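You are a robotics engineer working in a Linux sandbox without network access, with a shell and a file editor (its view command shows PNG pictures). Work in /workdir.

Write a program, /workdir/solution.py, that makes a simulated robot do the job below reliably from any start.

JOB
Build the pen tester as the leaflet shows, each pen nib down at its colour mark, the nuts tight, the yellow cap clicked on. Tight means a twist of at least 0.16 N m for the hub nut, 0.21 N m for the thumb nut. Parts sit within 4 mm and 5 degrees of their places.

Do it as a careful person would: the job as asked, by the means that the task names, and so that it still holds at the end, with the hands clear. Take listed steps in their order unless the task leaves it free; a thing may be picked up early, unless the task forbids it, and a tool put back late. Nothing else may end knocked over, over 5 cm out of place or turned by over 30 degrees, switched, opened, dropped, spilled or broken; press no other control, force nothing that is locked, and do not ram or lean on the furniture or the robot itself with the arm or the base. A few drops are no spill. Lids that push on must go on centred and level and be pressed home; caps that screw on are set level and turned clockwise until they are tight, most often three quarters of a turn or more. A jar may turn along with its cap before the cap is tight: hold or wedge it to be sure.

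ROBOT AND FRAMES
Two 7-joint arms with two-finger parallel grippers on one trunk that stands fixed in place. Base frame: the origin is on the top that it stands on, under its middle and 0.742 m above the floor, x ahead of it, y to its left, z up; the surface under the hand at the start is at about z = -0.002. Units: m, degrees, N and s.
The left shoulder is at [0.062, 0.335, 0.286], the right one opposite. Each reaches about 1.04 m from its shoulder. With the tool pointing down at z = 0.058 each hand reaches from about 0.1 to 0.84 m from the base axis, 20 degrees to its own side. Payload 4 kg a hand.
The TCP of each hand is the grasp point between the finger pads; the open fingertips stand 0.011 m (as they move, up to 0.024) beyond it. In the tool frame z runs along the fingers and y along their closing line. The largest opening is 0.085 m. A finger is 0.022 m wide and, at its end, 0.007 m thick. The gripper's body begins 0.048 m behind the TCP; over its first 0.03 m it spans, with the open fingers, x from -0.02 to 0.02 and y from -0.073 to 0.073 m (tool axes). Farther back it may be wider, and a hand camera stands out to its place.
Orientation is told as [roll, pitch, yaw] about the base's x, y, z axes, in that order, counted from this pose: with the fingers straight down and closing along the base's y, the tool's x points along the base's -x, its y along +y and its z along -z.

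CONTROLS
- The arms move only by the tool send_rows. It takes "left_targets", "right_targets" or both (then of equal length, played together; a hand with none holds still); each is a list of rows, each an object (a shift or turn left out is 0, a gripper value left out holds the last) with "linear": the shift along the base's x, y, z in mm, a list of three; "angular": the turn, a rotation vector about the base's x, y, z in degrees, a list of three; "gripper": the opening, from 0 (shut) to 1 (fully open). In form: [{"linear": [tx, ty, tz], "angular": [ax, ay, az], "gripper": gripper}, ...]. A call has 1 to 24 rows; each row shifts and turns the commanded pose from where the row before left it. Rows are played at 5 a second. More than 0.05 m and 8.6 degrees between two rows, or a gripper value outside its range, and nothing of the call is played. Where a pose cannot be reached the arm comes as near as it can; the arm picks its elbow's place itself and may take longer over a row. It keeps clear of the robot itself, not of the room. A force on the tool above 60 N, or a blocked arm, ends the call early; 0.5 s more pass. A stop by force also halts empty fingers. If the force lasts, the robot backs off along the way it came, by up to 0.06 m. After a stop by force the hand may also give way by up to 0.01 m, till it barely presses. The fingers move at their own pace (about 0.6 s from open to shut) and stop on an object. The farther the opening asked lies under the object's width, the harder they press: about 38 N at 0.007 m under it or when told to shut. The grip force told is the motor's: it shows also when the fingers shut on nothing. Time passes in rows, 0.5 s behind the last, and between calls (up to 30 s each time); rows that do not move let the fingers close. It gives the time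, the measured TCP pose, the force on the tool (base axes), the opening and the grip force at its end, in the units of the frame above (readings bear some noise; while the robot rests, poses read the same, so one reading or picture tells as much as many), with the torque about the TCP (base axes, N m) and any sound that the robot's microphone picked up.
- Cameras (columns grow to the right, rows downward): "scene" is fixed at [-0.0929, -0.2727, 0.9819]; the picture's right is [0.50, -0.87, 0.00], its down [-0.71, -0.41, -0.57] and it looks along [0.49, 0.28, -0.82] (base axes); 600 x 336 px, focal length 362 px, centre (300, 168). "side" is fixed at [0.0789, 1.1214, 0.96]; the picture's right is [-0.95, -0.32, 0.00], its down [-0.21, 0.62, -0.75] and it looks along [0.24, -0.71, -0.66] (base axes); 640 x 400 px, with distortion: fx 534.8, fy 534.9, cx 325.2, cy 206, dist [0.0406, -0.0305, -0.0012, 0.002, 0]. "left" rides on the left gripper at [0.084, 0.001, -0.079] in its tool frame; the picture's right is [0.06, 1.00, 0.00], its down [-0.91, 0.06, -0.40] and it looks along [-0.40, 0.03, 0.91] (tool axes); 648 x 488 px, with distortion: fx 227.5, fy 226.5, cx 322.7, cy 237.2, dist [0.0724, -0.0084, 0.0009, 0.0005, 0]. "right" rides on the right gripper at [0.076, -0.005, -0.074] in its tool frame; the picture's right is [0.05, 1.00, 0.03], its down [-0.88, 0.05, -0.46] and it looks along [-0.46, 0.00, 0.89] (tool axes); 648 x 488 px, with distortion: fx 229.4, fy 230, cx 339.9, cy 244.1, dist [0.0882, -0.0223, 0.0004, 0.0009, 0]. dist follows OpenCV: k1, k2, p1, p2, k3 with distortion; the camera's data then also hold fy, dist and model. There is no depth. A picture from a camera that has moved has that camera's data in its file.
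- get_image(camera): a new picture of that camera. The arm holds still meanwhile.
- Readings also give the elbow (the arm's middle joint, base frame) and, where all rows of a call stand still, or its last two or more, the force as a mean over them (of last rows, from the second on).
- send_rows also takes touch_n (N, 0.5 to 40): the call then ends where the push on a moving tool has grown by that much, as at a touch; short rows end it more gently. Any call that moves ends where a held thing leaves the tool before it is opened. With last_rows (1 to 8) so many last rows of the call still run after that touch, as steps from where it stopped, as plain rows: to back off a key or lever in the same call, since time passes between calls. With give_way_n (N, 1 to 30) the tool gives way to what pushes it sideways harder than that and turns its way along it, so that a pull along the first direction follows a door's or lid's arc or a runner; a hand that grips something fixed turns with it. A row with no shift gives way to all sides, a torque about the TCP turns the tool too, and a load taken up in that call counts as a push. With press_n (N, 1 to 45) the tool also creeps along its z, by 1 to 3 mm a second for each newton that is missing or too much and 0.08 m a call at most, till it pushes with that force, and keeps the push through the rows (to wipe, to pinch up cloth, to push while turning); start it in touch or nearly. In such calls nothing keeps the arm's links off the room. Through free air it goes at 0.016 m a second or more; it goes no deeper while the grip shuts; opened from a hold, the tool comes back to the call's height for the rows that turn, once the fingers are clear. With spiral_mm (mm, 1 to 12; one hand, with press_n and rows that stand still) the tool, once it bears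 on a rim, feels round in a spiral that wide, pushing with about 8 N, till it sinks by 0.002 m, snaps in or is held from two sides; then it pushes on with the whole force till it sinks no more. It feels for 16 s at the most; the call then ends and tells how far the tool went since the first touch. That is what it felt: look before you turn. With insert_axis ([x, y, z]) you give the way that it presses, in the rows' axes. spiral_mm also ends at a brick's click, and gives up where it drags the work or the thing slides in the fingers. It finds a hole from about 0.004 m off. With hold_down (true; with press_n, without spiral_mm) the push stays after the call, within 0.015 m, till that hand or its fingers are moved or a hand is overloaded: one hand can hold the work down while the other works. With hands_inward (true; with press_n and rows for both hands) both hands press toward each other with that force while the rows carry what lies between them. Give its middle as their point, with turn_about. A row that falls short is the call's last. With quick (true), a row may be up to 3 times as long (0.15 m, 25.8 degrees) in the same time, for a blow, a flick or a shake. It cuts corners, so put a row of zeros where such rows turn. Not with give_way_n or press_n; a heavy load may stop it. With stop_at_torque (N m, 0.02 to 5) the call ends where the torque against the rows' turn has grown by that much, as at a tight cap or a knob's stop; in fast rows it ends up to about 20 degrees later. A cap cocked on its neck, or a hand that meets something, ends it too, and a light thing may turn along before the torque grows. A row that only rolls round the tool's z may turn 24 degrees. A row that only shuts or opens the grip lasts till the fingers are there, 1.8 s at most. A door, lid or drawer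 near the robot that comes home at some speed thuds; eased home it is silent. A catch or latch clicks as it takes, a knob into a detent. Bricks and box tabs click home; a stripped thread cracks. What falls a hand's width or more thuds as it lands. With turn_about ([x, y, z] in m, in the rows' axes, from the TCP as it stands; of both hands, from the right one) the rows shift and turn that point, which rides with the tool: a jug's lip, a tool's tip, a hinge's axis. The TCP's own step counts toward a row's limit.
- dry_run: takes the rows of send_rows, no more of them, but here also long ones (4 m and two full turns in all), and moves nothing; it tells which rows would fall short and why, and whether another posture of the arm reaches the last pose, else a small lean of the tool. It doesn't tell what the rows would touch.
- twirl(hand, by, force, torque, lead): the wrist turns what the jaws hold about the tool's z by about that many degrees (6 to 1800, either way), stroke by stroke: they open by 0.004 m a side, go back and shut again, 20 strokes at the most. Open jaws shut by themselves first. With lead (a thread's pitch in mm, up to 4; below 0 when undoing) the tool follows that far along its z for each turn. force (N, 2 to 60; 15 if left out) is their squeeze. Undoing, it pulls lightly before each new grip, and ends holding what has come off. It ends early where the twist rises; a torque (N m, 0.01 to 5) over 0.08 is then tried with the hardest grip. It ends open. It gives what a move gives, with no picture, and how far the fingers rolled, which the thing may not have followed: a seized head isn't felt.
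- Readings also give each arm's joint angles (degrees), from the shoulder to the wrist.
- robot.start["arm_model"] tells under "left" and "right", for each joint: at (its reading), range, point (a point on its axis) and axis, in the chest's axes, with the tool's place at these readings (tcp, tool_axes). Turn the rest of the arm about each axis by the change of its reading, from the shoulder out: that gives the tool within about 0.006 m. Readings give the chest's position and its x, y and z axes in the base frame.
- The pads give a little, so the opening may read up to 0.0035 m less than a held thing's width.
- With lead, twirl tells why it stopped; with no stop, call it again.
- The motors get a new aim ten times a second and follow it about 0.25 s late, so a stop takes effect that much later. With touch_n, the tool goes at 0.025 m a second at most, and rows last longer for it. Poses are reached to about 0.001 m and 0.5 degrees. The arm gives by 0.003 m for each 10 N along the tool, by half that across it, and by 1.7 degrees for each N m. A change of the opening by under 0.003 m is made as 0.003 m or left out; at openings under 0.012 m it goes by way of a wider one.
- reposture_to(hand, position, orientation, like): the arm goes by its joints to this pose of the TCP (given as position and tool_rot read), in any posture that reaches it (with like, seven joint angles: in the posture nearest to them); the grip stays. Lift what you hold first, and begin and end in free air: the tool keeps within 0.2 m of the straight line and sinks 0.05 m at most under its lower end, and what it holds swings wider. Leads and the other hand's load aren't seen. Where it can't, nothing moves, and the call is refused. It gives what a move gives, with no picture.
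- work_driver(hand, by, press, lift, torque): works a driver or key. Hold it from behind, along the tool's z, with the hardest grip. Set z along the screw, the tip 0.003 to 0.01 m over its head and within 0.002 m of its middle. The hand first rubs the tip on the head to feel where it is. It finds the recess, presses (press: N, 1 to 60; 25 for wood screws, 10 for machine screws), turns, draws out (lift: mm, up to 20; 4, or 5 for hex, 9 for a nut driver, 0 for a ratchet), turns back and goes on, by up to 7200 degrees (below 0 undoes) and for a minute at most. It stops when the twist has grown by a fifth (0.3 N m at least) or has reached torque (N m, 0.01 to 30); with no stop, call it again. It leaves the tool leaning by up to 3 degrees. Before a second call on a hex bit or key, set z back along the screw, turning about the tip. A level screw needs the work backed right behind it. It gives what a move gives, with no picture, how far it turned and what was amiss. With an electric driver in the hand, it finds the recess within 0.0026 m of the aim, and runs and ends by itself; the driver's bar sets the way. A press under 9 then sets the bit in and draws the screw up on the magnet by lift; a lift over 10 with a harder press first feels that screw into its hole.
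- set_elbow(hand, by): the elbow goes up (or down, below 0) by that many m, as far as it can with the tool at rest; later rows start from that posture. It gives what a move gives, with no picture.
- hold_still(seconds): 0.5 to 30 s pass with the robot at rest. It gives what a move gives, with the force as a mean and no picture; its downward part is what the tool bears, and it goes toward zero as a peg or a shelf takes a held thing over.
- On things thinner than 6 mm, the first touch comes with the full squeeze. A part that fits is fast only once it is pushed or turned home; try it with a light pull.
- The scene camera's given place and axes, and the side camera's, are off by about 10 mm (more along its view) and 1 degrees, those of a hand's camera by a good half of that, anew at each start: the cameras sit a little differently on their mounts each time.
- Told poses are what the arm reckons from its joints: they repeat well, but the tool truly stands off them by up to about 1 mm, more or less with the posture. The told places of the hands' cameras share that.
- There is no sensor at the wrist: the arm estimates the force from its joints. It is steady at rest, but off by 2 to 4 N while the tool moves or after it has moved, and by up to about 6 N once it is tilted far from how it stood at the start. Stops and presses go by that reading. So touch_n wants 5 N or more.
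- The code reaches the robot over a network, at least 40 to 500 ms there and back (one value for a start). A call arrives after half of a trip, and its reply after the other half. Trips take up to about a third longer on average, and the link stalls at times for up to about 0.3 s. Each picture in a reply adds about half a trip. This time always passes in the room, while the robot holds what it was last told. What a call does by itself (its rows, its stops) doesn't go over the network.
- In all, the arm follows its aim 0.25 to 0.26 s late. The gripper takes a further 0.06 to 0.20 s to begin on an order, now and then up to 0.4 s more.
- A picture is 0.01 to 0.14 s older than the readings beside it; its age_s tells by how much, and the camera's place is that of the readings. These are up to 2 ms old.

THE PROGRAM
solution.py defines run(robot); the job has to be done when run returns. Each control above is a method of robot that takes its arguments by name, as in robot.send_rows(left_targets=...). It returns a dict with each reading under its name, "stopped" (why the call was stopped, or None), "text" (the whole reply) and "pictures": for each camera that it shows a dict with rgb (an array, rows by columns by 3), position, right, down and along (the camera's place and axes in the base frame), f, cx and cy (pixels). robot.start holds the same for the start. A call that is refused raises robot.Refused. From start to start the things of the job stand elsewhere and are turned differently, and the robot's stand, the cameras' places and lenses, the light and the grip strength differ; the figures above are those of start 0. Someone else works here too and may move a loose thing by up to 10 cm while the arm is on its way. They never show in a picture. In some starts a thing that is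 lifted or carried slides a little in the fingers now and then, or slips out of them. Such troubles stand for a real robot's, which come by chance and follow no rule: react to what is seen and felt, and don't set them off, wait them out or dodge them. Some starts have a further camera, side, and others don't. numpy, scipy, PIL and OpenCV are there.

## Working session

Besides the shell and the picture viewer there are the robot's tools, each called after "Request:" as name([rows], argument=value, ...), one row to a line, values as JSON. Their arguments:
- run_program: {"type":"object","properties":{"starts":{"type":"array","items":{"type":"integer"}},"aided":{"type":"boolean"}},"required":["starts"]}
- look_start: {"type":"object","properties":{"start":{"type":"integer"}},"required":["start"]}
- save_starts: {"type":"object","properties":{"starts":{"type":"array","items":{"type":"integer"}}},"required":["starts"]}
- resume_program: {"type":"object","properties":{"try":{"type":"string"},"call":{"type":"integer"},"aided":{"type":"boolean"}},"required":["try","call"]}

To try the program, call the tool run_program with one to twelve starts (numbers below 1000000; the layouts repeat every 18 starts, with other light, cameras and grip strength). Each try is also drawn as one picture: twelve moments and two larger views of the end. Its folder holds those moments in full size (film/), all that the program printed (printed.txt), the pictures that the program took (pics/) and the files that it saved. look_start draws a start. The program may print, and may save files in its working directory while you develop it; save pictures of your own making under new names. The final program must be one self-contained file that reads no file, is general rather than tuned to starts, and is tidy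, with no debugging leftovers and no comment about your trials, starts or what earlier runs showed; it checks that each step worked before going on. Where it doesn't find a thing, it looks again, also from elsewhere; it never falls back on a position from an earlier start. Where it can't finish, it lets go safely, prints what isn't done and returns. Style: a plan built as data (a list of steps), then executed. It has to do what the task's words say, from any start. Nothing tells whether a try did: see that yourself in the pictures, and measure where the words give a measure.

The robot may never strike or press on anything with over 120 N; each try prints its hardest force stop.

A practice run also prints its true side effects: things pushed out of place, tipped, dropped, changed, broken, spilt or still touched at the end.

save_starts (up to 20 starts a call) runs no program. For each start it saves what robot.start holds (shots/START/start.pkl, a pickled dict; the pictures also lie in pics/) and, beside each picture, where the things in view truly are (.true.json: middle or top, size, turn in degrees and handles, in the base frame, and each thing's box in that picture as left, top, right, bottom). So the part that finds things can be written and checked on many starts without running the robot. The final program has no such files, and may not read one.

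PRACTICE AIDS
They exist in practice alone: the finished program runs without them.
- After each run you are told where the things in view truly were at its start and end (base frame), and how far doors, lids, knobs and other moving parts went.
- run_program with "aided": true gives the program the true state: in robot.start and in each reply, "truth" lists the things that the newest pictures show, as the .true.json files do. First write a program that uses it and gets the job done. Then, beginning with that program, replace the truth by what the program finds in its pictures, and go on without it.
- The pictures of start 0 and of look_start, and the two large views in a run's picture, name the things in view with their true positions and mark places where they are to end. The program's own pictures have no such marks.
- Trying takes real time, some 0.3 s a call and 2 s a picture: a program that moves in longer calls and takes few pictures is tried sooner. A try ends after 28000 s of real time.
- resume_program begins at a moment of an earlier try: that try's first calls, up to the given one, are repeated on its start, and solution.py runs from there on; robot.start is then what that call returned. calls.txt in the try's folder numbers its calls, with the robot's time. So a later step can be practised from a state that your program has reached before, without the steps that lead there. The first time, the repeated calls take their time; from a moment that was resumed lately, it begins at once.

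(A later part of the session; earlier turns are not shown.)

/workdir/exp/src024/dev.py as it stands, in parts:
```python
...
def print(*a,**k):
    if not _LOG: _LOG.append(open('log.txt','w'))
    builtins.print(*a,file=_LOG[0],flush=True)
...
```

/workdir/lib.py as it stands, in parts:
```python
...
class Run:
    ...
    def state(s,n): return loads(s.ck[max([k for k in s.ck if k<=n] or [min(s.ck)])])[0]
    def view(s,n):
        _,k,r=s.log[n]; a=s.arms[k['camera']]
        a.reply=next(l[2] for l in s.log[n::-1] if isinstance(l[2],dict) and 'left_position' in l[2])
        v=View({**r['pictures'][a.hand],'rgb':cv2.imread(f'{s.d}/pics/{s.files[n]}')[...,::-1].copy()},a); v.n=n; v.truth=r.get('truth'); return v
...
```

```bash
cd /workdir && cat src/60_builder.py
```

```text
# ---------------------------------------------------------------------------
# The steps of the job
# ---------------------------------------------------------------------------

class Builder(Handler):
    """Each step ends with a check and raises Setback if it did not work."""

    def survey(self):
        """Find the bench, the base and all the parts."""
        views = self.look_round(np.array([0.29, 0.17, 0.51]) + 0.01 * self.variety(3))
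        bench = self.bench = Bench(views)
        self.headroom, close = 0.16, []
        views += self.tour(bench.free_cells(), 0.33)
        for x, y, _ in sorted(PINS.values()):
            close += self.tour(bench.at(x, y, 0.1)[None], 0.17, close)
        calibrate(views + close)
        bench.measure_base(close)
        print('   base0', bench.origin, bearing(bench.axes[:, 0]), bench.scale)  # DEV
        bench.measure_base(close, self.feel_base())
        print('   base', bench.origin, bearing(bench.axes[:, 0]), bench.scale, bench.level, [arm.camera_fix for arm in self.arms])  # DEV
        bench.missing = [Part(step.part, bench.scale, bench.origin) for step in PLAN if step.action == "fit"]
        find_parts(bench, views + close, False)
        self.search(views + close, [(0, 0.33), (np.inf, 0.3), (np.inf, 0.24)])

    def feel_base(self):
        """The height of the base's top, from a touch with the closed fingertips."""
        poses = np.concatenate([pose_for(self.bench.at(x, 0, 0.012), tip_depth(0) * UP, np.arange(0, 360, 15))
                                for x in (-0.05, 0.05)])
        gaps = np.array([self.gaps(arm, poses, hand_balls(0), self.bench.solids()) for arm in self.arms])
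        arm = self.send_either(shifted(poses, 0.17 * UP), np.where(gaps > 0.01, 0, np.inf), 0.0)
        above = arm.pose
        arm.line(shifted(above, -0.17 * UP), 0.025)
        arm.line(shifted(above, -0.186 * UP), 0.004, touch_n=6)
        arm.press(6)
        height = arm.position[2] - tip_depth(0)
        arm.glide(above, 0.025)
        if abs(height - self.bench.origin[2]) > 0.006:
            raise Setback("the base was not felt where it was seen")
        return height

    def search(self, views, rounds):
        """Look for the missing parts in rounds of (how far about their last places, from what distance)."""
        bench = self.bench
        tester = Grid(bench.origin, BASE_SIZE[:2] / 2, 0.03, bench.axes).cells(bench.origin[2] + 0.025)
        for reach, distance in itertools.takewhile(lambda _: bench.missing, rounds):
            self.headroom = max(part.height for part in bench.missing) + 0.01
            cells = np.concatenate([bench.free_cells(), tester.reshape(-1, 3)])
            away = np.min([np.linalg.norm((cells - part.top)[:, :2], axis=1) for part in bench.missing], 0)
            for _ in range(1 if reach == np.inf else 2):
                views += self.tour(cells[away < reach], distance, views)
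            for doubtful in find_parts(bench, views, True)[:len(bench.missing) + 2]:
                if any(part.name == doubtful.name for part in bench.missing):
                    print('   DOUBT', doubtful.name)  # DEV
                    close = self.tour(doubtful.middle[None], 0.17, views)
                    close += self.tour(doubtful.middle[None], 0.17, views + close)
                    find_parts(bench, close, True, 0.75 * SURE if (reach, distance) == rounds[-1] else SURE)
                    views += close
        self.headroom = 0.0
        bench.loose = [self.right_way_round(part) if part.lies and len(part.blind_bore) else part
                       for part in bench.loose]

    def right_way_round(self, part):
        """Look at both ends of a lying part to see which one has the bore."""
        views = []
        for side in (-1, 1):
            with contextlib.suppress(Setback):
                views.append(self.look_at(part.middle, 0.17, UP + 1.2 * side * part.axes[:, 2]))
        return part.flipped() if part.reversed_in(views) else part

    def empty_hands(self):
        """Put down what a hand still holds, or note that it has been dropped."""
        for arm in self.arms:
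            if arm.held and arm.spans(arm.held.width):
                self.set_aside(arm)
            elif arm.held:
                self.bench.missing.append(arm.to_room(arm.held))
                arm.let_go(arm.held.width)

    def fit(self, name, place):
        """Bring a part to its place on the tester."""
        bench, mouth = self.bench, self.bench.mouth(place)
        seat = Part(name, bench.scale, [*mouth.top[:2], bench.origin[2]], bench.axes)
        seat = bench.seat = seat.moved((seat.shape.seat * bench.scale + seat.shape.proud) * UP)
        for _ in range(9):
            if any(part.name == name for part in bench.missing):
                self.search([], [(0.1, 0.24), (0.25, 0.28), (np.inf, 0.33), (np.inf, 0.27)])
            if any(part.name == name for part in bench.missing):
                raise Impasse(f"the {name} was not found")
            parts = sorted((part for part in bench.loose if part.name == name),
                           key=lambda part: bench.base().distance(part.middle))
            if any(bench.accept(part, place) for part in parts):
                return
            move = next(filter(None, (self.next_move(part, seat) for part in parts)), None)
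            if not move and parts[0].lies and self.roll_clear(parts[0]):
                continue
            if not move:
                # Something else may have been taken for the part, so the next try looks for it anew.
                bench.missing.append(parts[0])
                raise Impasse(f"no hand can get at the {name}")
            print('   MOVE', move.arm.hand, move.start.hand_poses(move.grip)[move.first], round(move.start.lean), move.goal.hand_poses(move.grip)[move.last], round(move.goal.lean))  # DEV
            self.pick(move)
            placed = self.put(move.arm, move.goal, move.last, mouth if move.goal is seat else None)
            bench.loose.append(placed)
            if move.goal is seat:
                seen = self.look_after(move.arm, placed, 0.0035 + seat.shape.sway, 0.004 + seat.shape.proud)
                if not seen:
                    bench.lose(placed)
                    raise Setback(f"the {name} does not sit at its place")
                bench.loose[-1] = seen
        raise Setback(f"the {name} did not get to its place")

    def look_after(self, arm, part, reach, rise):
        """The part that the hand has just left, as it is seen from two sides; None if it is not there."""
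        views = [arm.picture()]
        with contextlib.suppress(Setback):
            views.append(self.peek(arm, arm.pose, part))
        return self.locate(part, views, reach, rise)

    def over(self, part, wanted):
        """Bring a hand over a fitted part, with room to twist by up to `wanted` degrees.

        Returns the hand, the part as it is seen from there and the yaws that the hand can go through.
        """
        held, twists, options = part.by_sides(0), np.arange(-120.0, 121.0, 10.0), []
        for arm in self.arms:
            yaws = bearing(part.top - SHOULDER[arm.hand]) + 180 + twists
            poses = pose_for(part.top, held.top, yaws)
            strain = self.strain(arm, part, poses, held.width) + 2 * (arm is not self.active)
            widest = 1.7 * elbow_room(arm.hand, poses, self.room()) / ELBOW_STRAY
            options += [(strain[a:b + 1].max() + 10 * max(1, wanted / (yaws[b] - yaws[a]))
                         + abs(wrap((yaws[a] + yaws[b]) / 2 - arm.pose[3])) / 200, arm, yaws[a:b + 1])
                        for a, b in itertools.combinations(range(len(yaws)), 2) if yaws[b] - yaws[a] < widest]
        cost, arm, yaws = min(options, key=lambda option: option[0])
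        if cost == np.inf:
            raise Setback(f"no hand can get at the {part.name}")
        self.use(arm)
        view = self.peek(arm, pose_for(part.top + APPROACH * UP, held.top, yaws.mean()), part, 2 * part.radius + PLAY)
        part = self.locate(part, [view], 0.003) or part
        self.travel(arm, [pose_for(part.top + APPROACH * UP, held.top, yaws.mean())])
        arm.raise_elbow(self.room(), 0.02)
        return arm, self.locate(part, [view, arm.picture()], 0.002, part.shape.proud) or part, yaws

    def check_home(self, arm, part, place):
        """Look whether a nut or the cap has gone all the way down."""
        home = part.moved((self.bench.at(0, 0, part.shape.seat) - part.top) * UP)
        seen = self.look_after(arm, home, 0.002, part.shape.proud + 0.001)
        if seen and abs(seen.top[2] - home.top[2]) < 0.0035:
            self.bench.built[place, part.kind] = home
        else:
            raise Setback(f"the {part.name} is not all the way down")

    def click(self, name, place):
        """Press on the cap with the closed fingertips, harder and harder till it is heard or felt to snap."""
        def snapped():
            return any("snap" in sound for either in self.arms for sound in either.heard)

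        arm, cap, yaws = self.over(self.bench.built[place, name], 10)
        above, heights = arm.pose, []
        arm.set_opening(0.0)
        arm.line(pose_for(cap.top - 0.002 * UP, [0, 0, tip_depth(0)], yaws.mean()), 0.004, touch_n=6)
        for force in (6, 18, 27, 36, 45):
            arm.press(force)
            heights.append(arm.position[2])
            if snapped():
                break
        arm.glide(above)
        arm.set_opening(2 * cap.radius + PLAY)
        print('   cap', (1000 * (np.array(heights) - heights[0])).round(1))  # DEV
        if not snapped() and np.ptp(heights) < 0.0012 and self.tries < 2:
            raise Setback("the cap did not click")
        self.check_home(arm, cap, place)

    def tighten(self, name, place):
        """Run a nut down its thread stroke by stroke, then twist it till it resists well over the asked torque."""
        arm, nut, yaws = self.over(self.bench.built[place, name], 240)
        width, yaw, idle_torques = 2 * nut.radius, yaws.mean(), []
        if not arm.line(pose_for(nut.top, nut.by_sides(0).top, yaw), 0.005, touch_n=10):
            arm.line(shifted(arm.pose, 0.002 * UP))
        lowest = arm.pose[2] + self.bench.at(0, 0, nut.shape.seat)[2] - nut.top[2]

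        def twist(to, pitch=0.0):
            nonlocal yaw
            end = [*nut.top[:2], max(lowest, arm.pose[2] + pitch * (to - yaw) / 360), to, 0]
            poses, yaw = np.linspace([*arm.pose[:3], yaw, 0], end, math.ceil(abs(to - yaw) / 10 - 0.01) + 1), to
            if not arm.play(poses[1:]):
                raise Setback(f"the hand was stopped while it turned the {name}")

        def holds_fast():
            """Whether the torque gets high, or the nut stands while its corners work the hardest grip apart."""
            arm.set_opening(0.0)
            torques, openings = [0.0, 0.0], [arm.opening]
            while yaw > max(yaws[0], yaws[-1] - 60) and sorted(torques)[-2] < AMPLE_TORQUE:
                twist(yaw - 3)
                torques.append(arm.read("moment")[2] - np.mean(idle_torques))
                openings.append(arm.opening)
            return sorted(torques)[-2] >= (TIGHT_TORQUE[name] if np.ptp(openings) > 0.00045 else AMPLE_TORQUE)

        try:
            for _ in range(math.ceil((3 + (arm.pose[2] - lowest) / THREAD_PITCH) * 360 / np.ptp(yaws))):
                idle_torques.append(arm.read("moment")[2])
                twist(yaws[-1])
                idle_torques.append(arm.read("moment")[2])
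                arm.set_opening(width - 0.0045)
                if not arm.spans(width):
                    raise Setback(f"the fingers did not get hold of the {name}")
                if arm.pose[2] < lowest + 0.0002 and holds_fast():
                    break
                twist(yaws[0], pitch=THREAD_PITCH)
                arm.set_opening(width + 0.008)
            else:
                raise Setback(f"the {name} did not get tight")
        finally:
            arm.let_go(width)
        self.check_home(arm, nut, place)

    def read_marks(self):
        """Read from the side of the bridge which hole is marked for which pen."""
        bench, bridge = self.bench, self.bench.built["spindle", "bridge"]
        holes = [Part("hole", bench.scale, bridge.top + x * bench.scale * bridge.axes[:, 0])
                 for x, _ in BRIDGE_HOLES[1:4]]
        front = -bridge.radius * bridge.axes[:, 1] - bridge.height / 2 * UP
        patch = np.array(list(itertools.product(np.linspace(-0.006, 0.006, 5), [0], (-0.002, 0, 0.002))))
        marks = [hole.top + front + patch @ bridge.axes.T for hole in holes]
        side = UP - 1.3 * bridge.axes[:, 1] + 0.1 * self.variety(3)
        view = self.look_at(bridge.top + front, 0.17, side)
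        shares = np.array([[(colour_is(view.tones(mark), colour) & view.shows(mark)).mean() for mark in marks]
                           for colour in PEN_COLOURS])
        order = max(itertools.permutations(range(3)), key=lambda order: shares[range(3), order].sum())
        print('   marks', shares.round(2).tolist(), [view.tones(mark).mean(0).round(2) for mark in marks])  # DEV
        if (shares[range(3), order] > 0.25).sum() < 2:
            raise Setback("the colour marks could not be read")
        bench.places.update({f"{colour} mark": holes[n] for colour, n in zip(PEN_COLOURS, order)})

    def withdraw(self):
        """Take both hands away from the work."""
        if self.active:
            self.use(self.other(self.active))

    def carry_out(self, step):
        """Try a step till its check passes. False if it never does."""
        impasses, self.dead_ends = 0, []
        for self.tries in range(12):
            try:
                print('=====', step, 'try', self.tries, 'call', REC.n)  # DEV
                if checkpoint(self, step): return True  # DEV
                self.empty_hands()
                getattr(self, step.action)(*filter(None, step[1:]))
                return True
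            except (Setback, ValueError, IndexError, cv2.error) as setback:
                print(f"{describe(step)}: {setback}")
                tell(f"#{REC.n} {describe(step)}: {setback}", setback)  # DEV
                impasses += isinstance(setback, Impasse)
                if impasses == 2:
                    break
        return False
```

```bash
cd /workdir && sed -n 845,860p runs/027_start1016/log.txt | cut -c1-300; sed -n 1,60p src/35_part.py; cat lib.py; grep -n "def tones" -A14 src/20_vision.py
```

```text
  #668 t1425.3 l 5 [-40.  -69.3   5. ]   -> [0.2539, 0.1074, 0.1904] [0.2, 0.1, -120.0] F[-0.2, -1.2, 1.2] M-0.22 w0.04 g0.1 q[62, 7, 14, 123, -2, 50, -106] 
  #669 pic left
   locate thumb nut [ 0.7 -0.1 -0.7] 0.43
===== Step(action='read_marks', part=None, place=None) try 0 call 669
  #670 t1427.4 l 4 [-33.3  42.1   0. ] [85.0]  -> [0.2209, 0.1494, 0.1904] [0.2, 12.2, -126.1] F[0.6, -1.2, 0.4] M-0.15 w0.0853 g0.1 q[71, 4, 9, 129, 13, 53, -124] 
  #671 t1429.0 l 5 [-51.6  61.8 -45.4] [85.0]  -> [0.1696, 0.2119, 0.145] [0.1, 30.1, -135.0] F[0.1, -1.9, 1.7] M-0.11 w0.0853 g0.0 q[92, 13, 2, 142, 27, 51, -156] 
  #672 pic left
   marks [[0.0, 0.0, 1.0], [0.0, 0.0, 0.0], [0.0, 0.0, 0.0]] [array([-0.37, -0.35, -0.49], dtype=float32), array([ 0.23, -0.01, -0.18], dtype=float32), array([-0.94, -0.74, -0.07], dtype=float32)]
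read marks: the colour marks could not be read
===== Step(action='read_marks', part=None, place=None) try 1 call 672
  #673 t1430.2 l 2 [0. 0. 0.] [85.0]  -> [0.1692, 0.2109, 0.1449] [0.1, 30.1, -135.0] F[-0.3, -1.3, 0.8] M0.0 w0.0853 g0.1 q[92, 13, 2, 142, 27, 51, -156] 
  #674 pic left
   marks [[0.0, 0.0, 1.0], [0.0, 0.0, 0.0], [0.0, 0.0, 0.0]] [array([-0.27, -0.35, -0.49], dtype=float32), array([ 0.35, -0.01, -0.17], dtype=float32), array([-0.82, -0.74, -0.06], dtype=float32)]
read marks: the colour marks could not be read
===== Step(action='read_marks', part=None, place=None) try 2 call 674
  #675 t1431.5 l 2 [0. 0. 0.] [85.0]  -> [0.1692, 0.2109, 0.1449] [0.1, 30.1, -135.0] F[-0.3, -1.4, 1.0] M0.01 w0.0853 g0.0 q[92, 13, 2, 142, 27, 51, -156] 
# ---------------------------------------------------------------------------
# Parts
# ---------------------------------------------------------------------------

def colour_is(tones, colour):
    """Which tones are nearer to this colour than to any other, with the benefit of the doubt. Orange counts as red."""
    tones = 0.8 * tones + 0.2 * np.array(COLOURS[colour]) + [0.12 * (colour == "pale"), 0.0, 0.0]
    gaps = [np.linalg.norm((tones - other) * [0.5, 1, 0.7], axis=-1) for other in COLOURS.values()]
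    return np.argmin(gaps, 0) == list(COLOURS).index(colour)


class Part:
    """A part of the kit. `top` is the middle of its top face and its z axis points out of that face."""

    def __init__(self, name, scale, top, axes=np.eye(3)):
        colour, self.kind = name.split() if name.endswith(" pen") else (None, name)
        self.name, self.scale, self.shape = name, scale, KINDS[self.kind]
        self.top, self.axes = np.array(top, float), np.array(axes, float)
        self.colour = colour or self.shape.colour
        radii, ends = scale * np.array(self.shape.body).T
        self.sections = list(zip(radii, [0.0, *ends], ends))
        self.radius, self.height = radii[0], ends[-1]
        self.reversible = self.shape.top == self.shape.bottom
        self.blind_bore = scale * np.array(self.shape.bottom[len(self.shape.top):])

    def put(self, top, axes):
        return Part(self.name, self.scale, top, axes)

    def along(self, top, axis):
        return self.put(top, Solid.rod(top, top + axis, 0).axes)

    def moved(self, shift, turn=(0.0, 0.0, 0.0)):
        return self.put(self.top + shift, cv2.Rodrigues(np.array(turn, float))[0] @ self.axes)

    def flipped(self):
        return self.put(self.below(self.height), self.axes * [1, -1, -1])

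    def resting(self, place, yaw, lean):
        """The part resting on a level support, its middle over the place."""
        part = self.put(place, turned(yaw, lean))
        return part.moved(place - [*part.middle[:2], part.lowest])

    def below(self, depth):
        return self.top - depth * self.axes[:, 2]

    @property
    def middle(self):
        return self.below(self.height / 2)

    @property
    def lean(self):
        return math.degrees(math.acos(np.clip(self.axes[2, 2], -1, 1)))

    @property
    def yaw(self):
        return bearing(self.axes[:, 1]) - 90

    @property
    def lowest(self):
        return min(self.below(depth)[2] - radius * math.sin(math.radians(self.lean))
import glob,pickle,sys,time,types
for _f in sorted(glob.glob('/workdir/src/[0-9]*.py')): exec(compile(open(_f).read(),_f,'exec'))
np.set_printoptions(suppress=True,precision=4,linewidth=200)
from mont import mont
def plane(v,o,a,b,ra,rb,res,grid=0.01):
    A=np.arange(ra[0],ra[1],res);B=np.arange(rb[1],rb[0],-res)
    P=np.array(o)+A[None,:,None]*np.array(a)+B[:,None,None]*np.array(b)
    uv=v.project(P).astype(np.float32)
    im=cv2.remap(v.rgb[:,:,::-1].copy(),uv[...,0],uv[...,1],cv2.INTER_CUBIC)
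    im=(255*(im/255.)**0.7).astype(np.uint8); o=im.copy()
    for g in np.arange(np.ceil(ra[0]/grid),ra[1]/grid):
        x=int(round((g*grid-ra[0])/res)); cv2.line(o,(x,0),(x,9999),(0,255,255))
        if g%2==0: cv2.putText(im,str(int(round(g*grid*1000))),(x-8,10),0,0.35,(0,0,255))
    for g in np.arange(np.ceil(rb[0]/grid),rb[1]/grid):
        x=int(round((rb[1]-g*grid)/res)); cv2.line(o,(0,x),(9999,x),(0,255,255)); cv2.putText(im,str(int(round(g*grid*1000))),(0,x+3),0,0.35,(0,0,255))
    return cv2.addWeighted(im,0.85,o,0.15,0)
def elev(v,xy,ra,rb,res,grid=0.01):
    d=np.array([xy[0],xy[1],0])-v.eye; d[2]=0; d=unit(d)
    return plane(v,[xy[0],xy[1],0],np.cross(d,[0,0,1]),[0,0,1],ra,rb,res,grid)
def crop(v,P,half=40,z=4,pts=None):
    c=v.project(np.array(P,float)); M=np.array([[z,0,half*z-c[0]*z],[0,z,half*z-c[1]*z]])
    im=cv2.warpAffine(v.rgb[:,:,::-1].copy(),M,(round(2*half*z),)*2,flags=cv2.INTER_CUBIC)
    if pts is not None:
        for u,s in zip((v.project(pts)-c+half)*z,v.shows(pts)): cv2.circle(im,(int(round(u[0])),int(round(u[1]))),0,(0,255,0) if s else (0,0,255),1)
    return im
def load4():
    log=pickle.load(open('/workdir/runs/004_start3/log.pkl','rb')); y=pickle.load(open('/workdir/exp/fix4.pkl','rb'))
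    tt={h:np.zeros(3,np.float32) for h in SIDE}; fix={'left':y[:6],'right':y[6:12]}
    V=[View(l[2],types.SimpleNamespace(hand=l[0],camera_fix=fix[l[0]],table_tone=tt[l[0]],position=l[3],axes=Rotation.from_euler('xyz',l[4],degrees=True).as_matrix()@TOOL_DOWN,opening=0.085)) for l in log]
    for v,d in zip(V,y[14:].reshape(-1,3)): v.told_eye+=d
    return V
def loadlog(d,upto=None):
    log=pickle.load(open(f'/workdir/runs/{d}/log.pkl','rb'))
    arms={h:Arm(types.SimpleNamespace(start=log[0][2]),h) for h in SIDE}; V=[]
    for i,(n,k,r) in enumerate(log[:upto]):
        if n=='get_image':
            if k['camera'] in SIDE: V.append(View(r['pictures'][k['camera']],arms[k['camera']])); V[-1].n=i; V[-1].truth=r.get('truth')
        elif isinstance(r,dict) and 'left_position' in r:
            for a in arms.values(): a.reply=r
    return V
TRUE={0:(.274,-.002),1:(.281,-.003),2:(.308,-.002),3:(.308,-.004),4:(.279,-.003),5:(.296,0.),6:(.274,-.004),7:(.298,-.001),8:(.292,-.005),9:(.3,-.003),10:(.268,-.003),11:(.305,-.005),12:(.27,-.002),13:(.272,-.006),14:(.271,-.003),15:(.266,-.004),16:(.281,-.007),17:(.304,-.009)}
def things(V):
    T={}
    for v in V:
        for t in v.truth or []: T[(t['name'],tuple(np.round(t['centre'],2)))]=t
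    return list(T.values())
def scene(s,run='012'):
    import os
    f=f'/workdir/cache/{run}_{s}.pkl'; V=loadlog(f'{run}_start{s}')
    if not os.path.exists(f):
        B=Bench(V[:14]); calibrate(V); B.measure_base(V[-4:])
        pickle.dump((B,{v.hand:(v.fix,v.table_tone) for v in V}),open(f,'wb'))
    B,c=pickle.load(open(f,'rb'))
    for v in V: v.fix[:],v.table_tone[:]=c[v.hand]
    return V,B
NAME={'drive wheel':'wheel','thrust bearing':'bearing','test plate':'plate','pillar':'pillar','pen bridge':'bridge','guide bush':'bush','test pen':'pen','pen weight':'weight','shaft cap':'cap'}
import io,os
REC=types.SimpleNamespace(n=0,truth=None); NOTES=[]
class _U(pickle.Unpickler):
    def persistent_load(s,n): return REC if n=='robot' else globals()[n]
Builder.dead_ends=[]
def loads(b): return _U(io.BytesIO(b)).load()
class Run:
    def __init__(s,d):
        s.d=d=f'/workdir/runs/{d}'; s.log=pickle.load(open(d+'/log.pkl','rb')); s.ck=pickle.load(open(d+'/ckpt.pkl','rb')); s.notes=loads(open(d+'/notes.pkl','rb').read())
        ns=[i for i,l in enumerate(s.log) if l[0]=='get_image']
        fs=sorted((f for f in os.listdir(d+'/pics') if f.endswith('png')),key=lambda f:int(f.split('_')[0]))
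        fs=fs[len(s.log[0][2].get('pictures') or []):]
        if len(fs)!=len(ns): print('PICS',len(fs),len(ns))
        s.files=dict(zip(ns,fs)); s.ns=ns
        s.arms={a.hand:a for a in s.state(1e9).arms} if s.ck else {h:Arm(types.SimpleNamespace(start=s.log[0][2]),h) for h in SIDE}
    def state(s,n): return loads(s.ck[max([k for k in s.ck if k<=n] or [min(s.ck)])])[0]
    def view(s,n):
        _,k,r=s.log[n]; a=s.arms[k['camera']]
        a.reply=next(l[2] for l in s.log[n::-1] if isinstance(l[2],dict) and 'left_position' in l[2])
        v=View({**r['pictures'][a.hand],'rgb':cv2.imread(f'{s.d}/pics/{s.files[n]}')[...,::-1].copy()},a); v.n=n; v.truth=r.get('truth'); return v
    def views(s,a,b): return [s.view(n) for n in s.ns if a<=n<=b]
def label(im,t): cv2.putText(im,str(t),(3,12),0,0.42,(0,255,255)); return im
80:    def tones(self, points):
81-        """How much brighter, redder and yellower than the table (in logarithms) the points show."""
82-        return np.log(sample(self.smooth, self.project(points)) + 8) @ TONES - self.table_tone
83-
84-    def across(self, points, tangents):
85-        """Pixels of points on edges, and the directions across those edges in the picture."""
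86-        pixels = self.project(points)
87-        along = unit(self.project(points + 1e-4 * tangents) - pixels)
88-        return pixels, along[..., ::-1] * [1, -1]
89-
90-    def edge_score(self, points, tangents):
91-        """How well outlines (..., point, 3) lie on edges of the picture, from about 0 to 1."""
92-        pixels, normal = self.across(points, tangents)
93-        over, along = (np.linalg.norm(sample(self.smooth, pixels + way) - sample(self.smooth, pixels - way), axis=-1)
94-                       for way in (0.75 * normal, 0.75 * normal[..., ::-1] * [1, -1]))
--
257:    def tones(self, views, z):
258-        """The median tones of all views at each cell."""
259-        layers = []
260-        for view in views:
261-            image, detail = self.redraw(view, z)
262-            layers.append(np.where(detail[..., None] > 50, np.log(image + 8) @ TONES - view.table_tone, np.inf))
263-        layers = np.sort(layers, 0)
264-        middle = np.take_along_axis(layers, np.isfinite(layers).sum(0)[None] // 2, 0)[0]
265-        return np.where(np.isfinite(middle), middle, 0).astype(np.float32)
266-
267-    def edges(self, view, z):
268-        """The spectrum of the edge directions on the plane at height z, taken as complex doubled angles."""
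269-        image, detail = self.redraw(view, z)
270-        image = cv2.GaussianBlur(image, (0, 0), 0.6)
271-        dx, dy = (cv2.Scharr(image, -1, *order, scale=1 / 32) for order in ((1, 0), (0, 1)))
```

```bash
cd /workdir && sed -n 1,140p src/20_vision.py; cat src/70_plan.py
```

```text
# ---------------------------------------------------------------------------
# Pictures
# ---------------------------------------------------------------------------

def sample(image, pixels):
    """Interpolated values of an image at an array of [column, row] places."""
    flat = pixels.reshape(-1, 2).astype(np.float32)
    padded = np.concatenate([flat, np.zeros((1024 - len(flat) % 1024, 2), np.float32)]).reshape(-1, 1024, 2)
    values = cv2.remap(image, padded, None, cv2.INTER_LINEAR, borderMode=cv2.BORDER_REPLICATE)
    return values.reshape(-1, *image.shape[2:])[:len(flat)].reshape(pixels.shape[:-1] + image.shape[2:])


class View:
    """A hand camera's picture, with the places of the camera and the tool when it was taken."""

    def __init__(self, picture, arm):
        self.rgb, self.hand, self.fix, self.table_tone = picture["rgb"], arm.hand, arm.camera_fix, arm.table_tone
        self.tcp, self.tool, self.opening = arm.position, arm.axes, arm.opening
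        self.focal = np.array([picture["f"], picture.get("fy", picture["f"])], float)
        self.centre = np.array([picture["cx"], picture["cy"]], float)
        self.dist = np.array(picture.get("dist", np.zeros(5)), float)
        self.told_eye = np.array(picture["position"], float)
        told = np.column_stack([picture["right"], picture["down"], picture["along"]])
        self.told_axes = Rotation.from_matrix(told).as_matrix()

    def place(self, fix):
        """The camera's place and axes with a mounting error (shift, turn) taken out."""
        return self.told_eye + self.told_axes @ fix[:3], self.told_axes @ cv2.Rodrigues(fix[3:])[0]

    @property
    def eye(self):
        return self.place(self.fix)[0]

    @property
    def smooth(self):
        return cv2.GaussianBlur(self.rgb.astype(np.float32), (0, 0), 0.7)

    def features(self):
        """Rays (camera axes) and descriptors of small spots that can be recognised elsewhere."""
        sift = cv2.SIFT_create(900, contrastThreshold=0.015, enable_precise_upscale=True)
        spots, codes = sift.detectAndCompute(cv2.cvtColor(self.rgb, cv2.COLOR_RGB2GRAY), None)
        small = [i for i, spot in enumerate(spots) if spot.size < 8]
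        if len(small) < 2:
            return None
        return self.rays(np.array([spots[i].pt for i in small])), codes[small]

    def rays(self, pixels):
        matrix = np.array([[self.focal[0], 0, self.centre[0]], [0, self.focal[1], self.centre[1]], [0, 0, 1]])
        flat = cv2.undistortPointsIter(pixels.reshape(-1, 1, 2), matrix, self.dist, None, None, (3, 30, 1e-9))
        return unit(np.column_stack([flat[:, 0], np.ones(len(flat))]))

    def project(self, points):
        eye, axes = self.place(self.fix)
        local = (points - eye) @ axes
        depth = np.maximum(local[..., 2], 1e-3)
        x, y = np.clip(local[..., 0] / depth, -3, 3), np.clip(local[..., 1] / depth, -3, 3)
        r = np.minimum(x * x + y * y, 2.5)
        k1, k2, p1, p2, k3 = self.dist
        grow = 1 + r * (k1 + r * (k2 + r * k3))
        return self.centre + self.focal * np.stack([x * grow + 2 * p1 * x * y + p2 * (r + 2 * x * x),
                                                    y * grow + p1 * (r + 2 * y * y) + 2 * p2 * x * y], -1)

    def shows(self, points, pixels=None):
        """Which points lie inside the picture and not behind the gripper."""
        pixels = self.project(points) if pixels is None else pixels
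        rows, columns = self.rgb.shape[:2]
        seen = ((pixels[..., 0] > 3) & (pixels[..., 0] < columns - 4)
                & (pixels[..., 1] > 3) & (pixels[..., 1] < rows - 4))
        eye, way = (self.eye - self.tcp) @ self.tool, (points - self.eye) @ self.tool
        for face in (-0.012, 0.012):
            share = (face - eye[0]) / np.minimum(way[..., 0], -1e-6)
            out = np.abs(eye[1] + share * way[..., 1]) - self.opening / 2
            up = tip_depth(self.opening) - eye[2] - share * way[..., 2]
            finger = (up > -0.002) & (out > -0.0015) & ((out < 0.015) | (up > 0.032))
            seen &= ~((share < 1.05) & (finger | (up > 0.06) | ((up > 0.047) & (out > 0.042 - up))))
        return seen

    def tones(self, points):
        """How much brighter, redder and yellower than the table (in logarithms) the points show."""
        return np.log(sample(self.smooth, self.project(points)) + 8) @ TONES - self.table_tone

    def across(self, points, tangents):
        """Pixels of points on edges, and the directions across those edges in the picture."""
        pixels = self.project(points)
        along = unit(self.project(points + 1e-4 * tangents) - pixels)
        return pixels, along[..., ::-1] * [1, -1]

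    def edge_score(self, points, tangents):
        """How well outlines (..., point, 3) lie on edges of the picture, from about 0 to 1."""
        pixels, normal = self.across(points, tangents)
        over, along = (np.linalg.norm(sample(self.smooth, pixels + way) - sample(self.smooth, pixels - way), axis=-1)
                       for way in (0.75 * normal, 0.75 * normal[..., ::-1] * [1, -1]))
        seen = self.shows(points, pixels)
        score = seen * (over - along) / (over + along + 15)
        return score.sum(-1) / np.maximum(seen.sum(-1), 0.6 * seen.shape[-1])

    def find_edges(self, points, tangents, reach):
        """The best edge within `reach` pixels across each point: pixels, normals and weights."""
        pixels, normal = self.across(points, tangents)
        steps = np.arange(-reach - 1, reach + 1.01, 0.5)
        profile = sample(self.smooth, pixels[:, None] + steps[:, None] * normal[:, None])
        slope = np.linalg.norm(profile[:, 2:] - profile[:, :-2], axis=-1)
        before, here, after = slope[:, :-2], slope[:, 1:-1], slope[:, 2:]
        peaks = here * (here >= before) * (here > after)
        best = np.arange(len(points)), np.argmax(np.sqrt(peaks) * np.exp(-0.5 * (steps[2:-2] / reach) ** 2), 1)
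        bend = np.minimum(before - 2 * here + after, -1e-6)[best]
        offset = steps[2:-2][best[1]] + np.clip(0.25 * (before - after)[best] / bend, -0.5, 0.5)
        weight = peaks[best] ** 2 / (peaks[best] ** 2 + 100) * self.shows(points, pixels)
        return pixels + offset[:, None] * normal, normal, weight


def circle(centre, radius, axes=None, count=48):
    """Points and tangents of a circle, level unless axes are given."""
    axes = np.eye(3) if axes is None else axes
    angles = np.linspace(0, 360, count, endpoint=False)
    return centre + radius * heading(angles) @ axes.T, heading(angles + 90) @ axes.T


def segment(a, b, count=24):
    return a + np.linspace(0.04, 0.96, count)[:, None] * (b - a), np.tile(unit(b - a), (count, 1))


def joined(outlines):
    return tuple(np.concatenate(arrays) for arrays in zip(*outlines))


def rectangle(centre, axes, length, width):
    corners = centre + np.array([[1, 1, 0], [-1, 1, 0], [-1, -1, 0], [1, -1, 0]]) * [length / 2, width / 2, 0] @ axes.T
    return joined(segment(a, b, count) for a, b, count in zip(corners, np.roll(corners, -1, 0), (48, 24, 48, 24)))


def hidden(eye, points, solids):
    """Which points the solids hide from the eye(s)."""
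    way = eye - points
    trail = points + np.linspace(0.03, 0.75, 25).reshape(-1, *[1] * way.ndim) ** 1.5 * way
    covered = np.zeros(way.shape[:-1], bool)
    beads = trail.reshape(len(trail), -1, 3)
    middles = beads.mean(1)
# ---------------------------------------------------------------------------
# The plan, in the leaflet's order
# ---------------------------------------------------------------------------

Step = namedtuple("Step", "action part place", defaults=(None, None))
STUDS = ("left stud", "right stud")
PLAN = [
    Step("survey"),
    Step("fit", "bearing", "spindle"),
    Step("fit", "wheel", "shaft"),
    Step("fit", "plate", "spindle"),
    Step("fit", "cap", "shaft"),
    Step("click", "cap", "shaft"),
    Step("fit", "hub nut", "spindle"),
    Step("tighten", "hub nut", "spindle"),
    *(Step("fit", "pillar", stud) for stud in STUDS),
    Step("fit", "bridge", "spindle"),
    *(Step(action, "thumb nut", stud) for stud in STUDS for action in ("fit", "tighten")),
    Step("read_marks"),
    *(Step("fit", "bush", f"{colour} mark") for colour in PEN_COLOURS),
    *(Step("fit", f"{colour} pen", f"{colour} mark") for colour in PEN_COLOURS),
    *(Step("fit", "weight", f"{colour} mark") for colour in PEN_COLOURS),
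    Step("withdraw"),
]


def describe(step):
    return " ".join(filter(None, (step.action.replace("_", " "), step.part, step.place and f"at the {step.place}")))


def run(robot):
    builder = Builder(robot)
    builder, first = restore(builder)  # DEV
    for number, step in enumerate(PLAN):
        if number < first: continue  # DEV
        if not builder.carry_out(step):
            builder.carry_out(PLAN[-1])
            print("Not done: " + "; ".join(map(describe, PLAN[number:-1] or [step])))
            return
    print("The pen tester is built.")
    tell("BUILT")  # DEV
```

```bash
cd /workdir && cat src/00_head.py | sed -n 15,85p; cat > t55.py <<'E'
from lib import *
R=Run('027_start1016'); v=R.view(672); S=R.state(672); b=S.bench.built['spindle','bridge']
print(v.table_tone)
im=cv2.resize(v.rgb[...,::-1],None,fx=1.5,fy=1.5,interpolation=cv2.INTER_CUBIC)
cv2.imwrite('view/a.png',im)
E
python3 t55.py; grep -h "^   marks" runs/02[2-7]*/log.txt | sed 's/, dtype=float32//g; s/array//g' | awk '!s[substr($0,1,75)]++' | cut -c9-200
```

```text
# ---------------------------------------------------------------------------
# The kit, in metres at its nominal size; the true size is measured on the base.
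# ---------------------------------------------------------------------------

# body: (radius, depth of its lower end) for each round section from the top down;
# top, bottom: radii of the circles seen on those faces; grip: how far down the fingers go;
# seat: the height of its top over the base once it is fitted; proud: how much higher it rests at first;
# sway: how far it may lean aside there.
Kind = namedtuple("Kind", "body top bottom colour grip seat proud sway", defaults=(0.0, 0.0, 0.0, 0.0))
KINDS = {
    "bearing": Kind(((0.018, 0.012),), (0.018, 0.0061), (0.018, 0.0061), "pale", 0.0095, 0.012),
    "wheel": Kind(((0.020, 0.026),), (0.0151, 0.0054), (0.0151, 0.0054), "black", 0.018, 0.026),
    "plate": Kind(((0.016, 0.0185), (0.090, 0.024)), (0.0157, 0.0059), (0.090,), "pale", 0.015, 0.036),
    "cap": Kind(((0.009, 0.016),), (0.0078,), (0.009, 0.0045), "yellow", 0.011, 0.0432, 0.0018),
    "hub nut": Kind(((0.0158, 0.014),), (0.0158, 0.005), (0.0158, 0.005), "red", 0.0105, 0.050, 0.0075),
    "pillar": Kind(((0.012, 0.075),), (0.0119, 0.0061), (0.0119, 0.0061), "pale", 0.026, 0.075),
    "bridge": Kind(((0.022, 0.012),), (), (), "pale", 0.0095, 0.087),
    "thumb nut": Kind(((0.0148, 0.014),), (0.0147, 0.005), (0.0147, 0.005), "black", 0.0105, 0.101, 0.0075),
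    "bush": Kind(((0.015, 0.010), (0.011, 0.034)), (0.0146, 0.009), (0.0105, 0.0085), "pale", 0.008, 0.097),
    "pen": Kind(((0.0079, 0.1075), (0.006, 0.124), (0.003, 0.138)), (0.0072,), (), "pale", 0.026, 0.156, 0.0, 0.009),
    "weight": Kind(((0.014, 0.024),), (0.0131,), (0.014, 0.009), "yellow", 0.018, 0.1655, 0.0, 0.006),
    "shaft": Kind(((0.004, 0.008),), (0.0029,), (), "pale"),
    "stud": Kind(((0.004, 0.0155),), (0.0029,), (), "pale"),
    "hub": Kind(((0.016, 0.002),), (0.0157, 0.0059), (), "pale"),
    "hole": Kind(((0.0119, 0.002),), (0.0119,), (), "pale"),
}
# Further circles that show from above: (radius, depth).
LEDGES = {"plate": ((0.090, 0.0185),), "pen": ((0.0079, 0.0053),), "shaft": ((0.004, 0.0012),),
          "stud": ((0.004, 0.0012), (0.005, 0.0155))}
# The depths of lines that run round a part's side.
BANDS = {"bearing": (0.0046, 0.0074)}
PEN_COLOURS = ("green", "blue", "red")
BARREL = (0.005, 0.104)  # the depths between which a pen shows its colour
BASE_SIZE = np.array([0.2987, 0.1987, 0.035])
# Pins on the base, whose y runs toward the leaflet: x, y and the tip's height over the base.
PINS = {"spindle": (0.0, 0.0, 0.0487), "shaft": (0.0862, -0.0698, 0.0359),
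        "left stud": (-0.125, 0.0, 0.1003), "right stud": (0.125, 0.0, 0.1003)}
RACK_HALVES = ((0.088, 0.023, 0.052), (0.112, 0.012, 0.007))
RACK_FLOOR = 0.0045
THREAD_PITCH = 0.00125
TIGHT_TORQUE = {"hub nut": 0.16, "thumb nut": 0.21}
AMPLE_TORQUE = 0.42
BRIDGE_LENGTH = 0.286
BRIDGE_HOLES = ((-0.125, 0.0059), (-0.078, 0.0119), (-0.040, 0.0119), (0.059, 0.0119), (0.125, 0.0059))

# The robot (m, degrees).
SIDE = {"left": 1.0, "right": -1.0}
SHOULDER = {hand: np.array([0.06, 0.33 * side, 0.2856]) for hand, side in SIDE.items()}
UPPER_ARM, FOREARM, WRIST_TO_TCP, KNUCKLE = 0.4208, 0.3143, 0.3095, 0.0571
JOINT_LOW = np.array([-165, -120, -90, 22, -88, 14, -168])  # a straight wrist would flip over
JOINT_HIGH = np.array([165, 120, 90, 143.5, 88, 114, 168])
ELBOW_STRAY = 0.00135  # how far the elbow swings out for each degree that the arm or the hand turns
FULL_OPENING = 0.085
TOOL_DOWN = np.diag([-1.0, 1.0, -1.0])
CAMERA = np.array([0.08, 0.0, -0.077])
PAD = 0.011
TRAVEL_GAP = 0.025
FLIP_ROOM = np.array([0.28])  # how far the hand may swing out while a flipped wrist is turned back
APPROACH = 0.04
HOVER = 0.012
PLAY = 0.014

TONES = np.array([[1 / 3, 1, 0.5], [1 / 3, -1, 0.5], [1 / 3, 0, -1]], np.float32)
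# Brightness, redness and yellowness against the table.
COLOURS = {"pale": (-0.1, -0.04, -0.12), "black": (-1.1, -0.04, -0.15), "yellow": (-0.4, 0.14, 0.7),
           "red": (-0.55, 0.62, 0.45), "green": (-0.55, -0.5, 0.0), "blue": (-0.5, -0.15, -0.87),
           "teal": (-0.6, -0.3, -0.45)}
SURE = 0.33  # the likeness over which a part counts as found


[4.7969 0.0319 0.2026]
 [[0.0, 0.0, 1.0], [0.0, 1.0, 0.0], [1.0, 0.0, 0.0]] [([-0.72,  1.12,  0.39]), ([-0.66, -0.31, -1.15]), ([-0.58, -0.83, -0.18])]
 [[0.0, 0.0, 1.0], [0.0, 1.0, 0.0], [1.0, 0.0, 0.0]] [([-0.71,  0.93,  0.22]), ([-0.57, -0.24, -1.08]), ([-0.75, -0.69, -0.25])]
 [[0.0, 0.0, 1.0], [0.0, 1.0, 0.0], [1.0, 0.0, 0.0]] [([-0.87,  0.94,  0.4 ]), ([-0.89, -0.34, -0.98]), ([-0.99, -0.82, -0.06])]
 [[0.0, 0.0, 1.0], [0.0, 1.0, 0.0], [1.0, 0.0, 0.0]] [([-0.6 ,  1.07,  0.34]), ([-0.39, -0.34, -1.14]), ([-0.6 , -0.8 , -0.14])]
 [[0.0, 0.0, 1.0], [0.0, 1.0, 0.0], [1.0, 0.0, 0.0]] [([-0.69,  0.93,  0.19]), ([-0.51, -0.25, -0.9 ]), ([-0.54, -0.62, -0.11])]
 [[0.0, 0.0, 0.67], [0.0, 0.67, 0.0], [0.87, 0.0, 0.0]] [([-0.41,  0.69,  0.1 ]), ([-0.38, -0.29, -0.82]), ([-0.61, -0.53, -0.15])]
 [[0.0, 0.0, 1.0], [0.0, 1.0, 0.0], [1.0, 0.0, 0.0]] [([-0.64,  0.89,  0.19]), ([-0.85, -0.36, -1.04]), ([-1.01, -0.78, -0.07])]
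 [[0.0, 0.0, 1.0], [0.0, 1.0, 0.0], [0.8, 0.0, 0.0]] [([-0.56,  0.9 ,  0.31]), ([-0.65, -0.4 , -1.21]), ([-0.79, -0.87, -0.22])]
 [[0.0, 0.0, 1.0], [0.0, 1.0, 0.0], [1.0, 0.0, 0.0]] [([-0.75,  1.07,  0.53]), ([-0.65, -0.35, -1.3 ]), ([-0.87, -1.05, -0.3 ])]
 [[0.0, 0.0, 1.0], [0.0, 1.0, 0.0], [1.0, 0.0, 0.0]] [([-0.7 ,  1.23,  0.38]), ([-0.63, -0.38, -1.33]), ([-0.9 , -1.  , -0.21])]
 [[0.0, 0.0, 1.0], [0.0, 1.0, 0.0], [1.0, 0.0, 0.0]] [([-0.69,  0.86,  0.32]), ([-0.62, -0.26, -0.97]), ([-0.64, -0.77, -0.23])]
 [[0.0, 0.0, 1.0], [0.0, 1.0, 0.0], [1.0, 0.0, 0.0]] [([-0.58,  0.93,  0.51]), ([-0.47, -0.28, -1.13]), ([-0.85, -0.76, -0.2 ])]
 [[0.0, 0.0, 1.0], [0.0, 1.0, 0.0], [1.0, 0.0, 0.0]] [([-0.8 ,  1.18,  0.76]), ([-0.62, -0.33, -1.31]), ([-0.84, -1.12, -0.3 ])]
 [[0.0, 0.0, 1.0], [0.0, 1.0, 0.0], [1.0, 0.0, 0.0]] [([-0.5 ,  0.94,  0.21]), ([-0.47, -0.36, -1.  ]), ([-0.71, -0.64, -0.13])]
 [[0.0, 0.0, 1.0], [0.0, 1.0, 0.0], [1.0, 0.0, 0.0]] [([-0.67,  1.15,  0.23]), ([-0.65, -0.47, -1.15]), ([-0.82, -0.95, -0.01])]
 [[0.0, 0.0, 1.0], [0.0, 1.0, 0.0], [1.0, 0.0, 0.0]] [([-0.66,  1.08,  0.66]), ([-0.55, -0.28, -1.1 ]), ([-0.78, -0.84, -0.17])]
 [[0.0, 0.0, 1.0], [0.0, 1.0, 0.0], [1.0, 0.0, 0.0]] [([-0.86,  0.86,  0.42]), ([-0.73, -0.28, -1.12]), ([-0.92, -0.88, -0.24])]
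 [[0.0, 0.0, 1.0], [0.0, 1.0, 0.0], [1.0, 0.0, 0.0]] [([-0.76,  1.03,  0.47]), ([-0.68, -0.27, -1.19]), ([-0.88, -0.89, -0.24])]
 [[0.0, 0.0, 1.0], [0.0, 1.0, 0.0], [1.0, 0.0, 0.0]] [([-0.82,  0.93,  0.34]), ([-0.7 , -0.3 , -1.12]), ([-0.86, -0.84, -0.24])]
 [[0.0, 0.0, 1.0], [0.0, 1.0, 0.0], [1.0, 0.0, 0.0]] [([-0.93,  1.2 ,  0.66]), ([-0.75, -0.24, -1.15]), ([-1.02, -0.89, -0.13])]
 [[0.0, 0.0, 1.0], [0.0, 1.0, 0.0], [1.0, 0.0, 0.0]] [([-0.53,  1.11,  0.32]), ([-0.46, -0.34, -1.09]), ([-0.77, -0.82, -0.1 ])]
 [[0.0, 0.0, 1.0], [0.0, 1.0, 0.0], [1.0, 0.0, 0.0]] [([-0.65,  1.2 ,  0.24]), ([-0.61, -0.48, -1.18]), ([-0.77, -0.97, -0.02])]
 [[0.0, 0.0, 1.0], [0.0, 1.0, 0.0], [1.0, 0.0, 0.0]] [([-0.73,  0.89,  0.11]), ([-0.78, -0.36, -0.95]), ([-0.78, -0.77, -0.11])]
 [[0.0, 0.0, 1.0], [0.0, 1.0, 0.0], [1.0, 0.0, 0.0]] [([-0.69,  1.21,  0.34]), ([-0.65, -0.34, -1.14]), ([-0.75, -0.85, -0.09])]
 [[0.0, 0.0, 1.0], [0.0, 1.0, 0.0], [1.0, 0.0, 0.0]] [([-0.85,  0.95,  0.27]), ([-0.82, -0.35, -1.11]), ([-0.74, -0.86, -0.22])]
 [[0.0, 0.0, 1.0], [0.0, 1.0, 0.0], [1.0, 0.0, 0.0]] [([-0.77,  1.19,  0.44]), ([-0.66, -0.24, -1.33]), ([-0.74, -0.83, -0.33])]
 [[0.0, 0.0, 1.0], [0.0, 1.0, 0.0], [1.0, 0.0, 0.0]] [([-0.54,  0.89,  0.1 ]), ([-0.55, -0.38, -0.87]), ([-0.59, -0.83, -0.05])]
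 [[0.0, 0.0, 1.0], [0.0, 1.0, 0.0], [1.0, 0.0, 0.0]] [([-0.83,  0.87,  0.47]), ([-0.94, -0.36, -1.08]), ([-1.07, -0.93, -0.11])]
 [[0.0, 0.0, 1.0], [0.0, 1.0, 0.0], [1.0, 0.0, 0.0]] [([-0.68,  0.93,  0.22]), ([-0.53, -0.23, -1.05]), ([-0.72, -0.67, -0.25])]
 [[0.0, 0.0, 1.0], [0.0, 1.0, 0.0], [1.0, 0.0, 0.0]] [([-0.88,  1.02,  0.33]), ([-0.8 , -0.4 , -1.25]), ([-0.77, -0.91, -0.28])]
 [[0.0, 0.0, 1.0], [0.0, 1.0, 0.0], [1.0, 0.0, 0.0]] [([-0.53,  0.74,  0.14]), ([-0.65, -0.26, -0.92]), ([-0.62, -0.53, -0.16])]
 [[0.0, 0.0, 1.0], [0.0, 1.0, 0.0], [1.0, 0.0, 0.0]] [([-0.97,  1.08,  0.32]), ([-0.76, -0.36, -0.98]), ([-0.79, -0.77, -0.02])]
 [[0.0, 0.0, 1.0], [0.0, 1.0, 0.0], [1.0, 0.0, 0.0]] [([-0.63,  1.  ,  0.15]), ([-0.64, -0.4 , -1.01]), ([-0.8 , -0.79, -0.  ])]
 [[0.0, 0.0, 1.0], [0.0, 1.0, 0.0], [1.0, 0.0, 0.0]] [([-0.91,  0.92,  0.5 ]), ([-0.86, -0.3 , -0.98]), ([-1.02, -0.79, -0.13])]
 [[0.0, 0.0, 1.0], [0.0, 1.0, 0.0], [1.0, 0.0, 0.0]] [([-0.61,  1.15,  0.38]), ([-0.57, -0.41, -1.18]), ([-0.89, -0.91, -0.09])]
 [[0.0, 0.0, 1.0], [0.0, 1.0, 0.0], [1.0, 0.0, 0.0]] [([-0.72,  0.96,  0.72]), ([-0.57, -0.18, -1.12]), ([-0.89, -0.82, -0.27])]
 [[0.0, 0.0, 1.0], [0.0, 1.0, 0.0], [1.0, 0.0, 0.0]] [([-0.74,  0.84,  0.46]), ([-0.88, -0.37, -1.07]), ([-0.99, -0.92, -0.1 ])]
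 [[0.0, 0.0, 1.0], [0.0, 1.0, 0.0], [1.0, 0.0, 0.0]] [([-0.94,  1.11,  0.61]), ([-0.73, -0.36, -1.31]), ([-0.98, -1.1 , -0.28])]
 [[0.0, 0.0, 1.0], [0.0, 1.0, 0.0], [1.0, 0.0, 0.0]] [([-0.65,  1.12,  0.21]), ([-0.7 , -0.42, -1.25]), ([-0.93, -0.95, -0.2 ])]
 [[0.0, 0.0, 1.0], [0.0, 1.0, 0.0], [1.0, 0.0, 0.0]] [([-1.06,  1.04,  0.47]), ([-0.81, -0.35, -1.08]), ([-0.91, -0.83, -0.08])]
 [[0.0, 0.0, 1.0], [0.0, 0.0, 0.0], [0.0, 0.0, 0.0]] [([-0.37, -0.35, -0.49]), ([ 0.23, -0.01, -0.18]), ([-0.94, -0.74, -0.07])]
 [[0.0, 0.0, 1.0], [0.0, 0.0, 0.0], [0.0, 0.0, 0.0]] [([-0.27, -0.35, -0.49]), ([ 0.35, -0.01, -0.17]), ([-0.82, -0.74, -0.06])]
 [[0.0, 0.0, 1.0], [0.0, 0.0, 0.0], [0.0, 0.0, 0.0]] [([-0.29, -0.36, -0.5 ]), ([ 0.34, -0.01, -0.18]), ([-0.84, -0.74, -0.07])]
 [[0.0, 0.0, 1.0], [0.0, 0.0, 0.0], [0.0, 0.0, 0.0]] [([-0.26, -0.36, -0.49]), ([ 0.38, -0.01, -0.17]), ([-0.82, -0.75, -0.07])]
 [[0.0, 0.0, 1.0], [0.0, 0.0, 0.0], [0.0, 0.0, 0.0]] [([-0.31, -0.36, -0.5 ]), ([ 0.32, -0.02, -0.17]), ([-0.85, -0.74, -0.07])]
 [[0.0, 0.0, 1.0], [0.0, 0.0, 0.0], [0.0, 0.0, 0.0]] [([-0.23, -0.35, -0.5 ]), ([ 0.4 , -0.02, -0.17]), ([-0.77, -0.73, -0.06])]
 [[0.0, 0.0, 1.0], [0.0, 0.0, 0.0], [0.0, 0.0, 0.0]] [([-0.3 , -0.37, -0.5 ]), ([ 0.32, -0.01, -0.17]), ([-0.85, -0.74, -0.07])]
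 [[0.0, 0.0, 1.0], [0.0, 0.0, 0.0], [0.0, 0.0, 0.0]] [([-0.24, -0.35, -0.49]), ([ 0.38, -0.02, -0.17]), ([-0.79, -0.73, -0.07])]
 [[0.0, 0.0, 1.0], [0.0, 0.0, 0.0], [0.0, 0.0, 0.0]] [([-0.25, -0.36, -0.49]), ([ 0.37, -0.02, -0.18]), ([-0.8 , -0.74, -0.07])]
 [[0.0, 0.0, 1.0], [0.0, 0.0, 0.0], [0.0, 0.0, 0.0]] [([-0.33, -0.36, -0.5 ]), ([ 0.31, -0.02, -0.18]), ([-0.89, -0.76, -0.06])]
 [[0.0, 0.0, 1.0], [0.0, 1.0, 0.0], [1.0, 0.0, 0.0]] [([-0.66,  0.8 ,  0.15]), ([-0.62, -0.32, -0.96]), ([-0.68, -0.77, -0.19])]
 [[0.0, 0.0, 1.0], [0.0, 1.0, 0.0], [1.0, 0.0, 0.0]] [([-0.61,  0.99,  0.24]), ([-0.49, -0.41, -1.03]), ([-0.66, -0.82, -0.11])]
 [[0.0, 0.0, 1.0], [0.0, 1.0, 0.0], [1.0, 0.0, 0.0]] [([-0.89,  1.07,  0.65]), ([-0.68, -0.27, -1.08]), ([-0.98, -0.84, -0.21])]
 [[0.0, 0.0, 1.0], [0.0, 1.0, 0.0], [1.0, 0.0, 0.0]] [([-0.84,  0.96,  0.74]), ([-0.67, -0.17, -1.12]), ([-1.  , -0.82, -0.27])]
```

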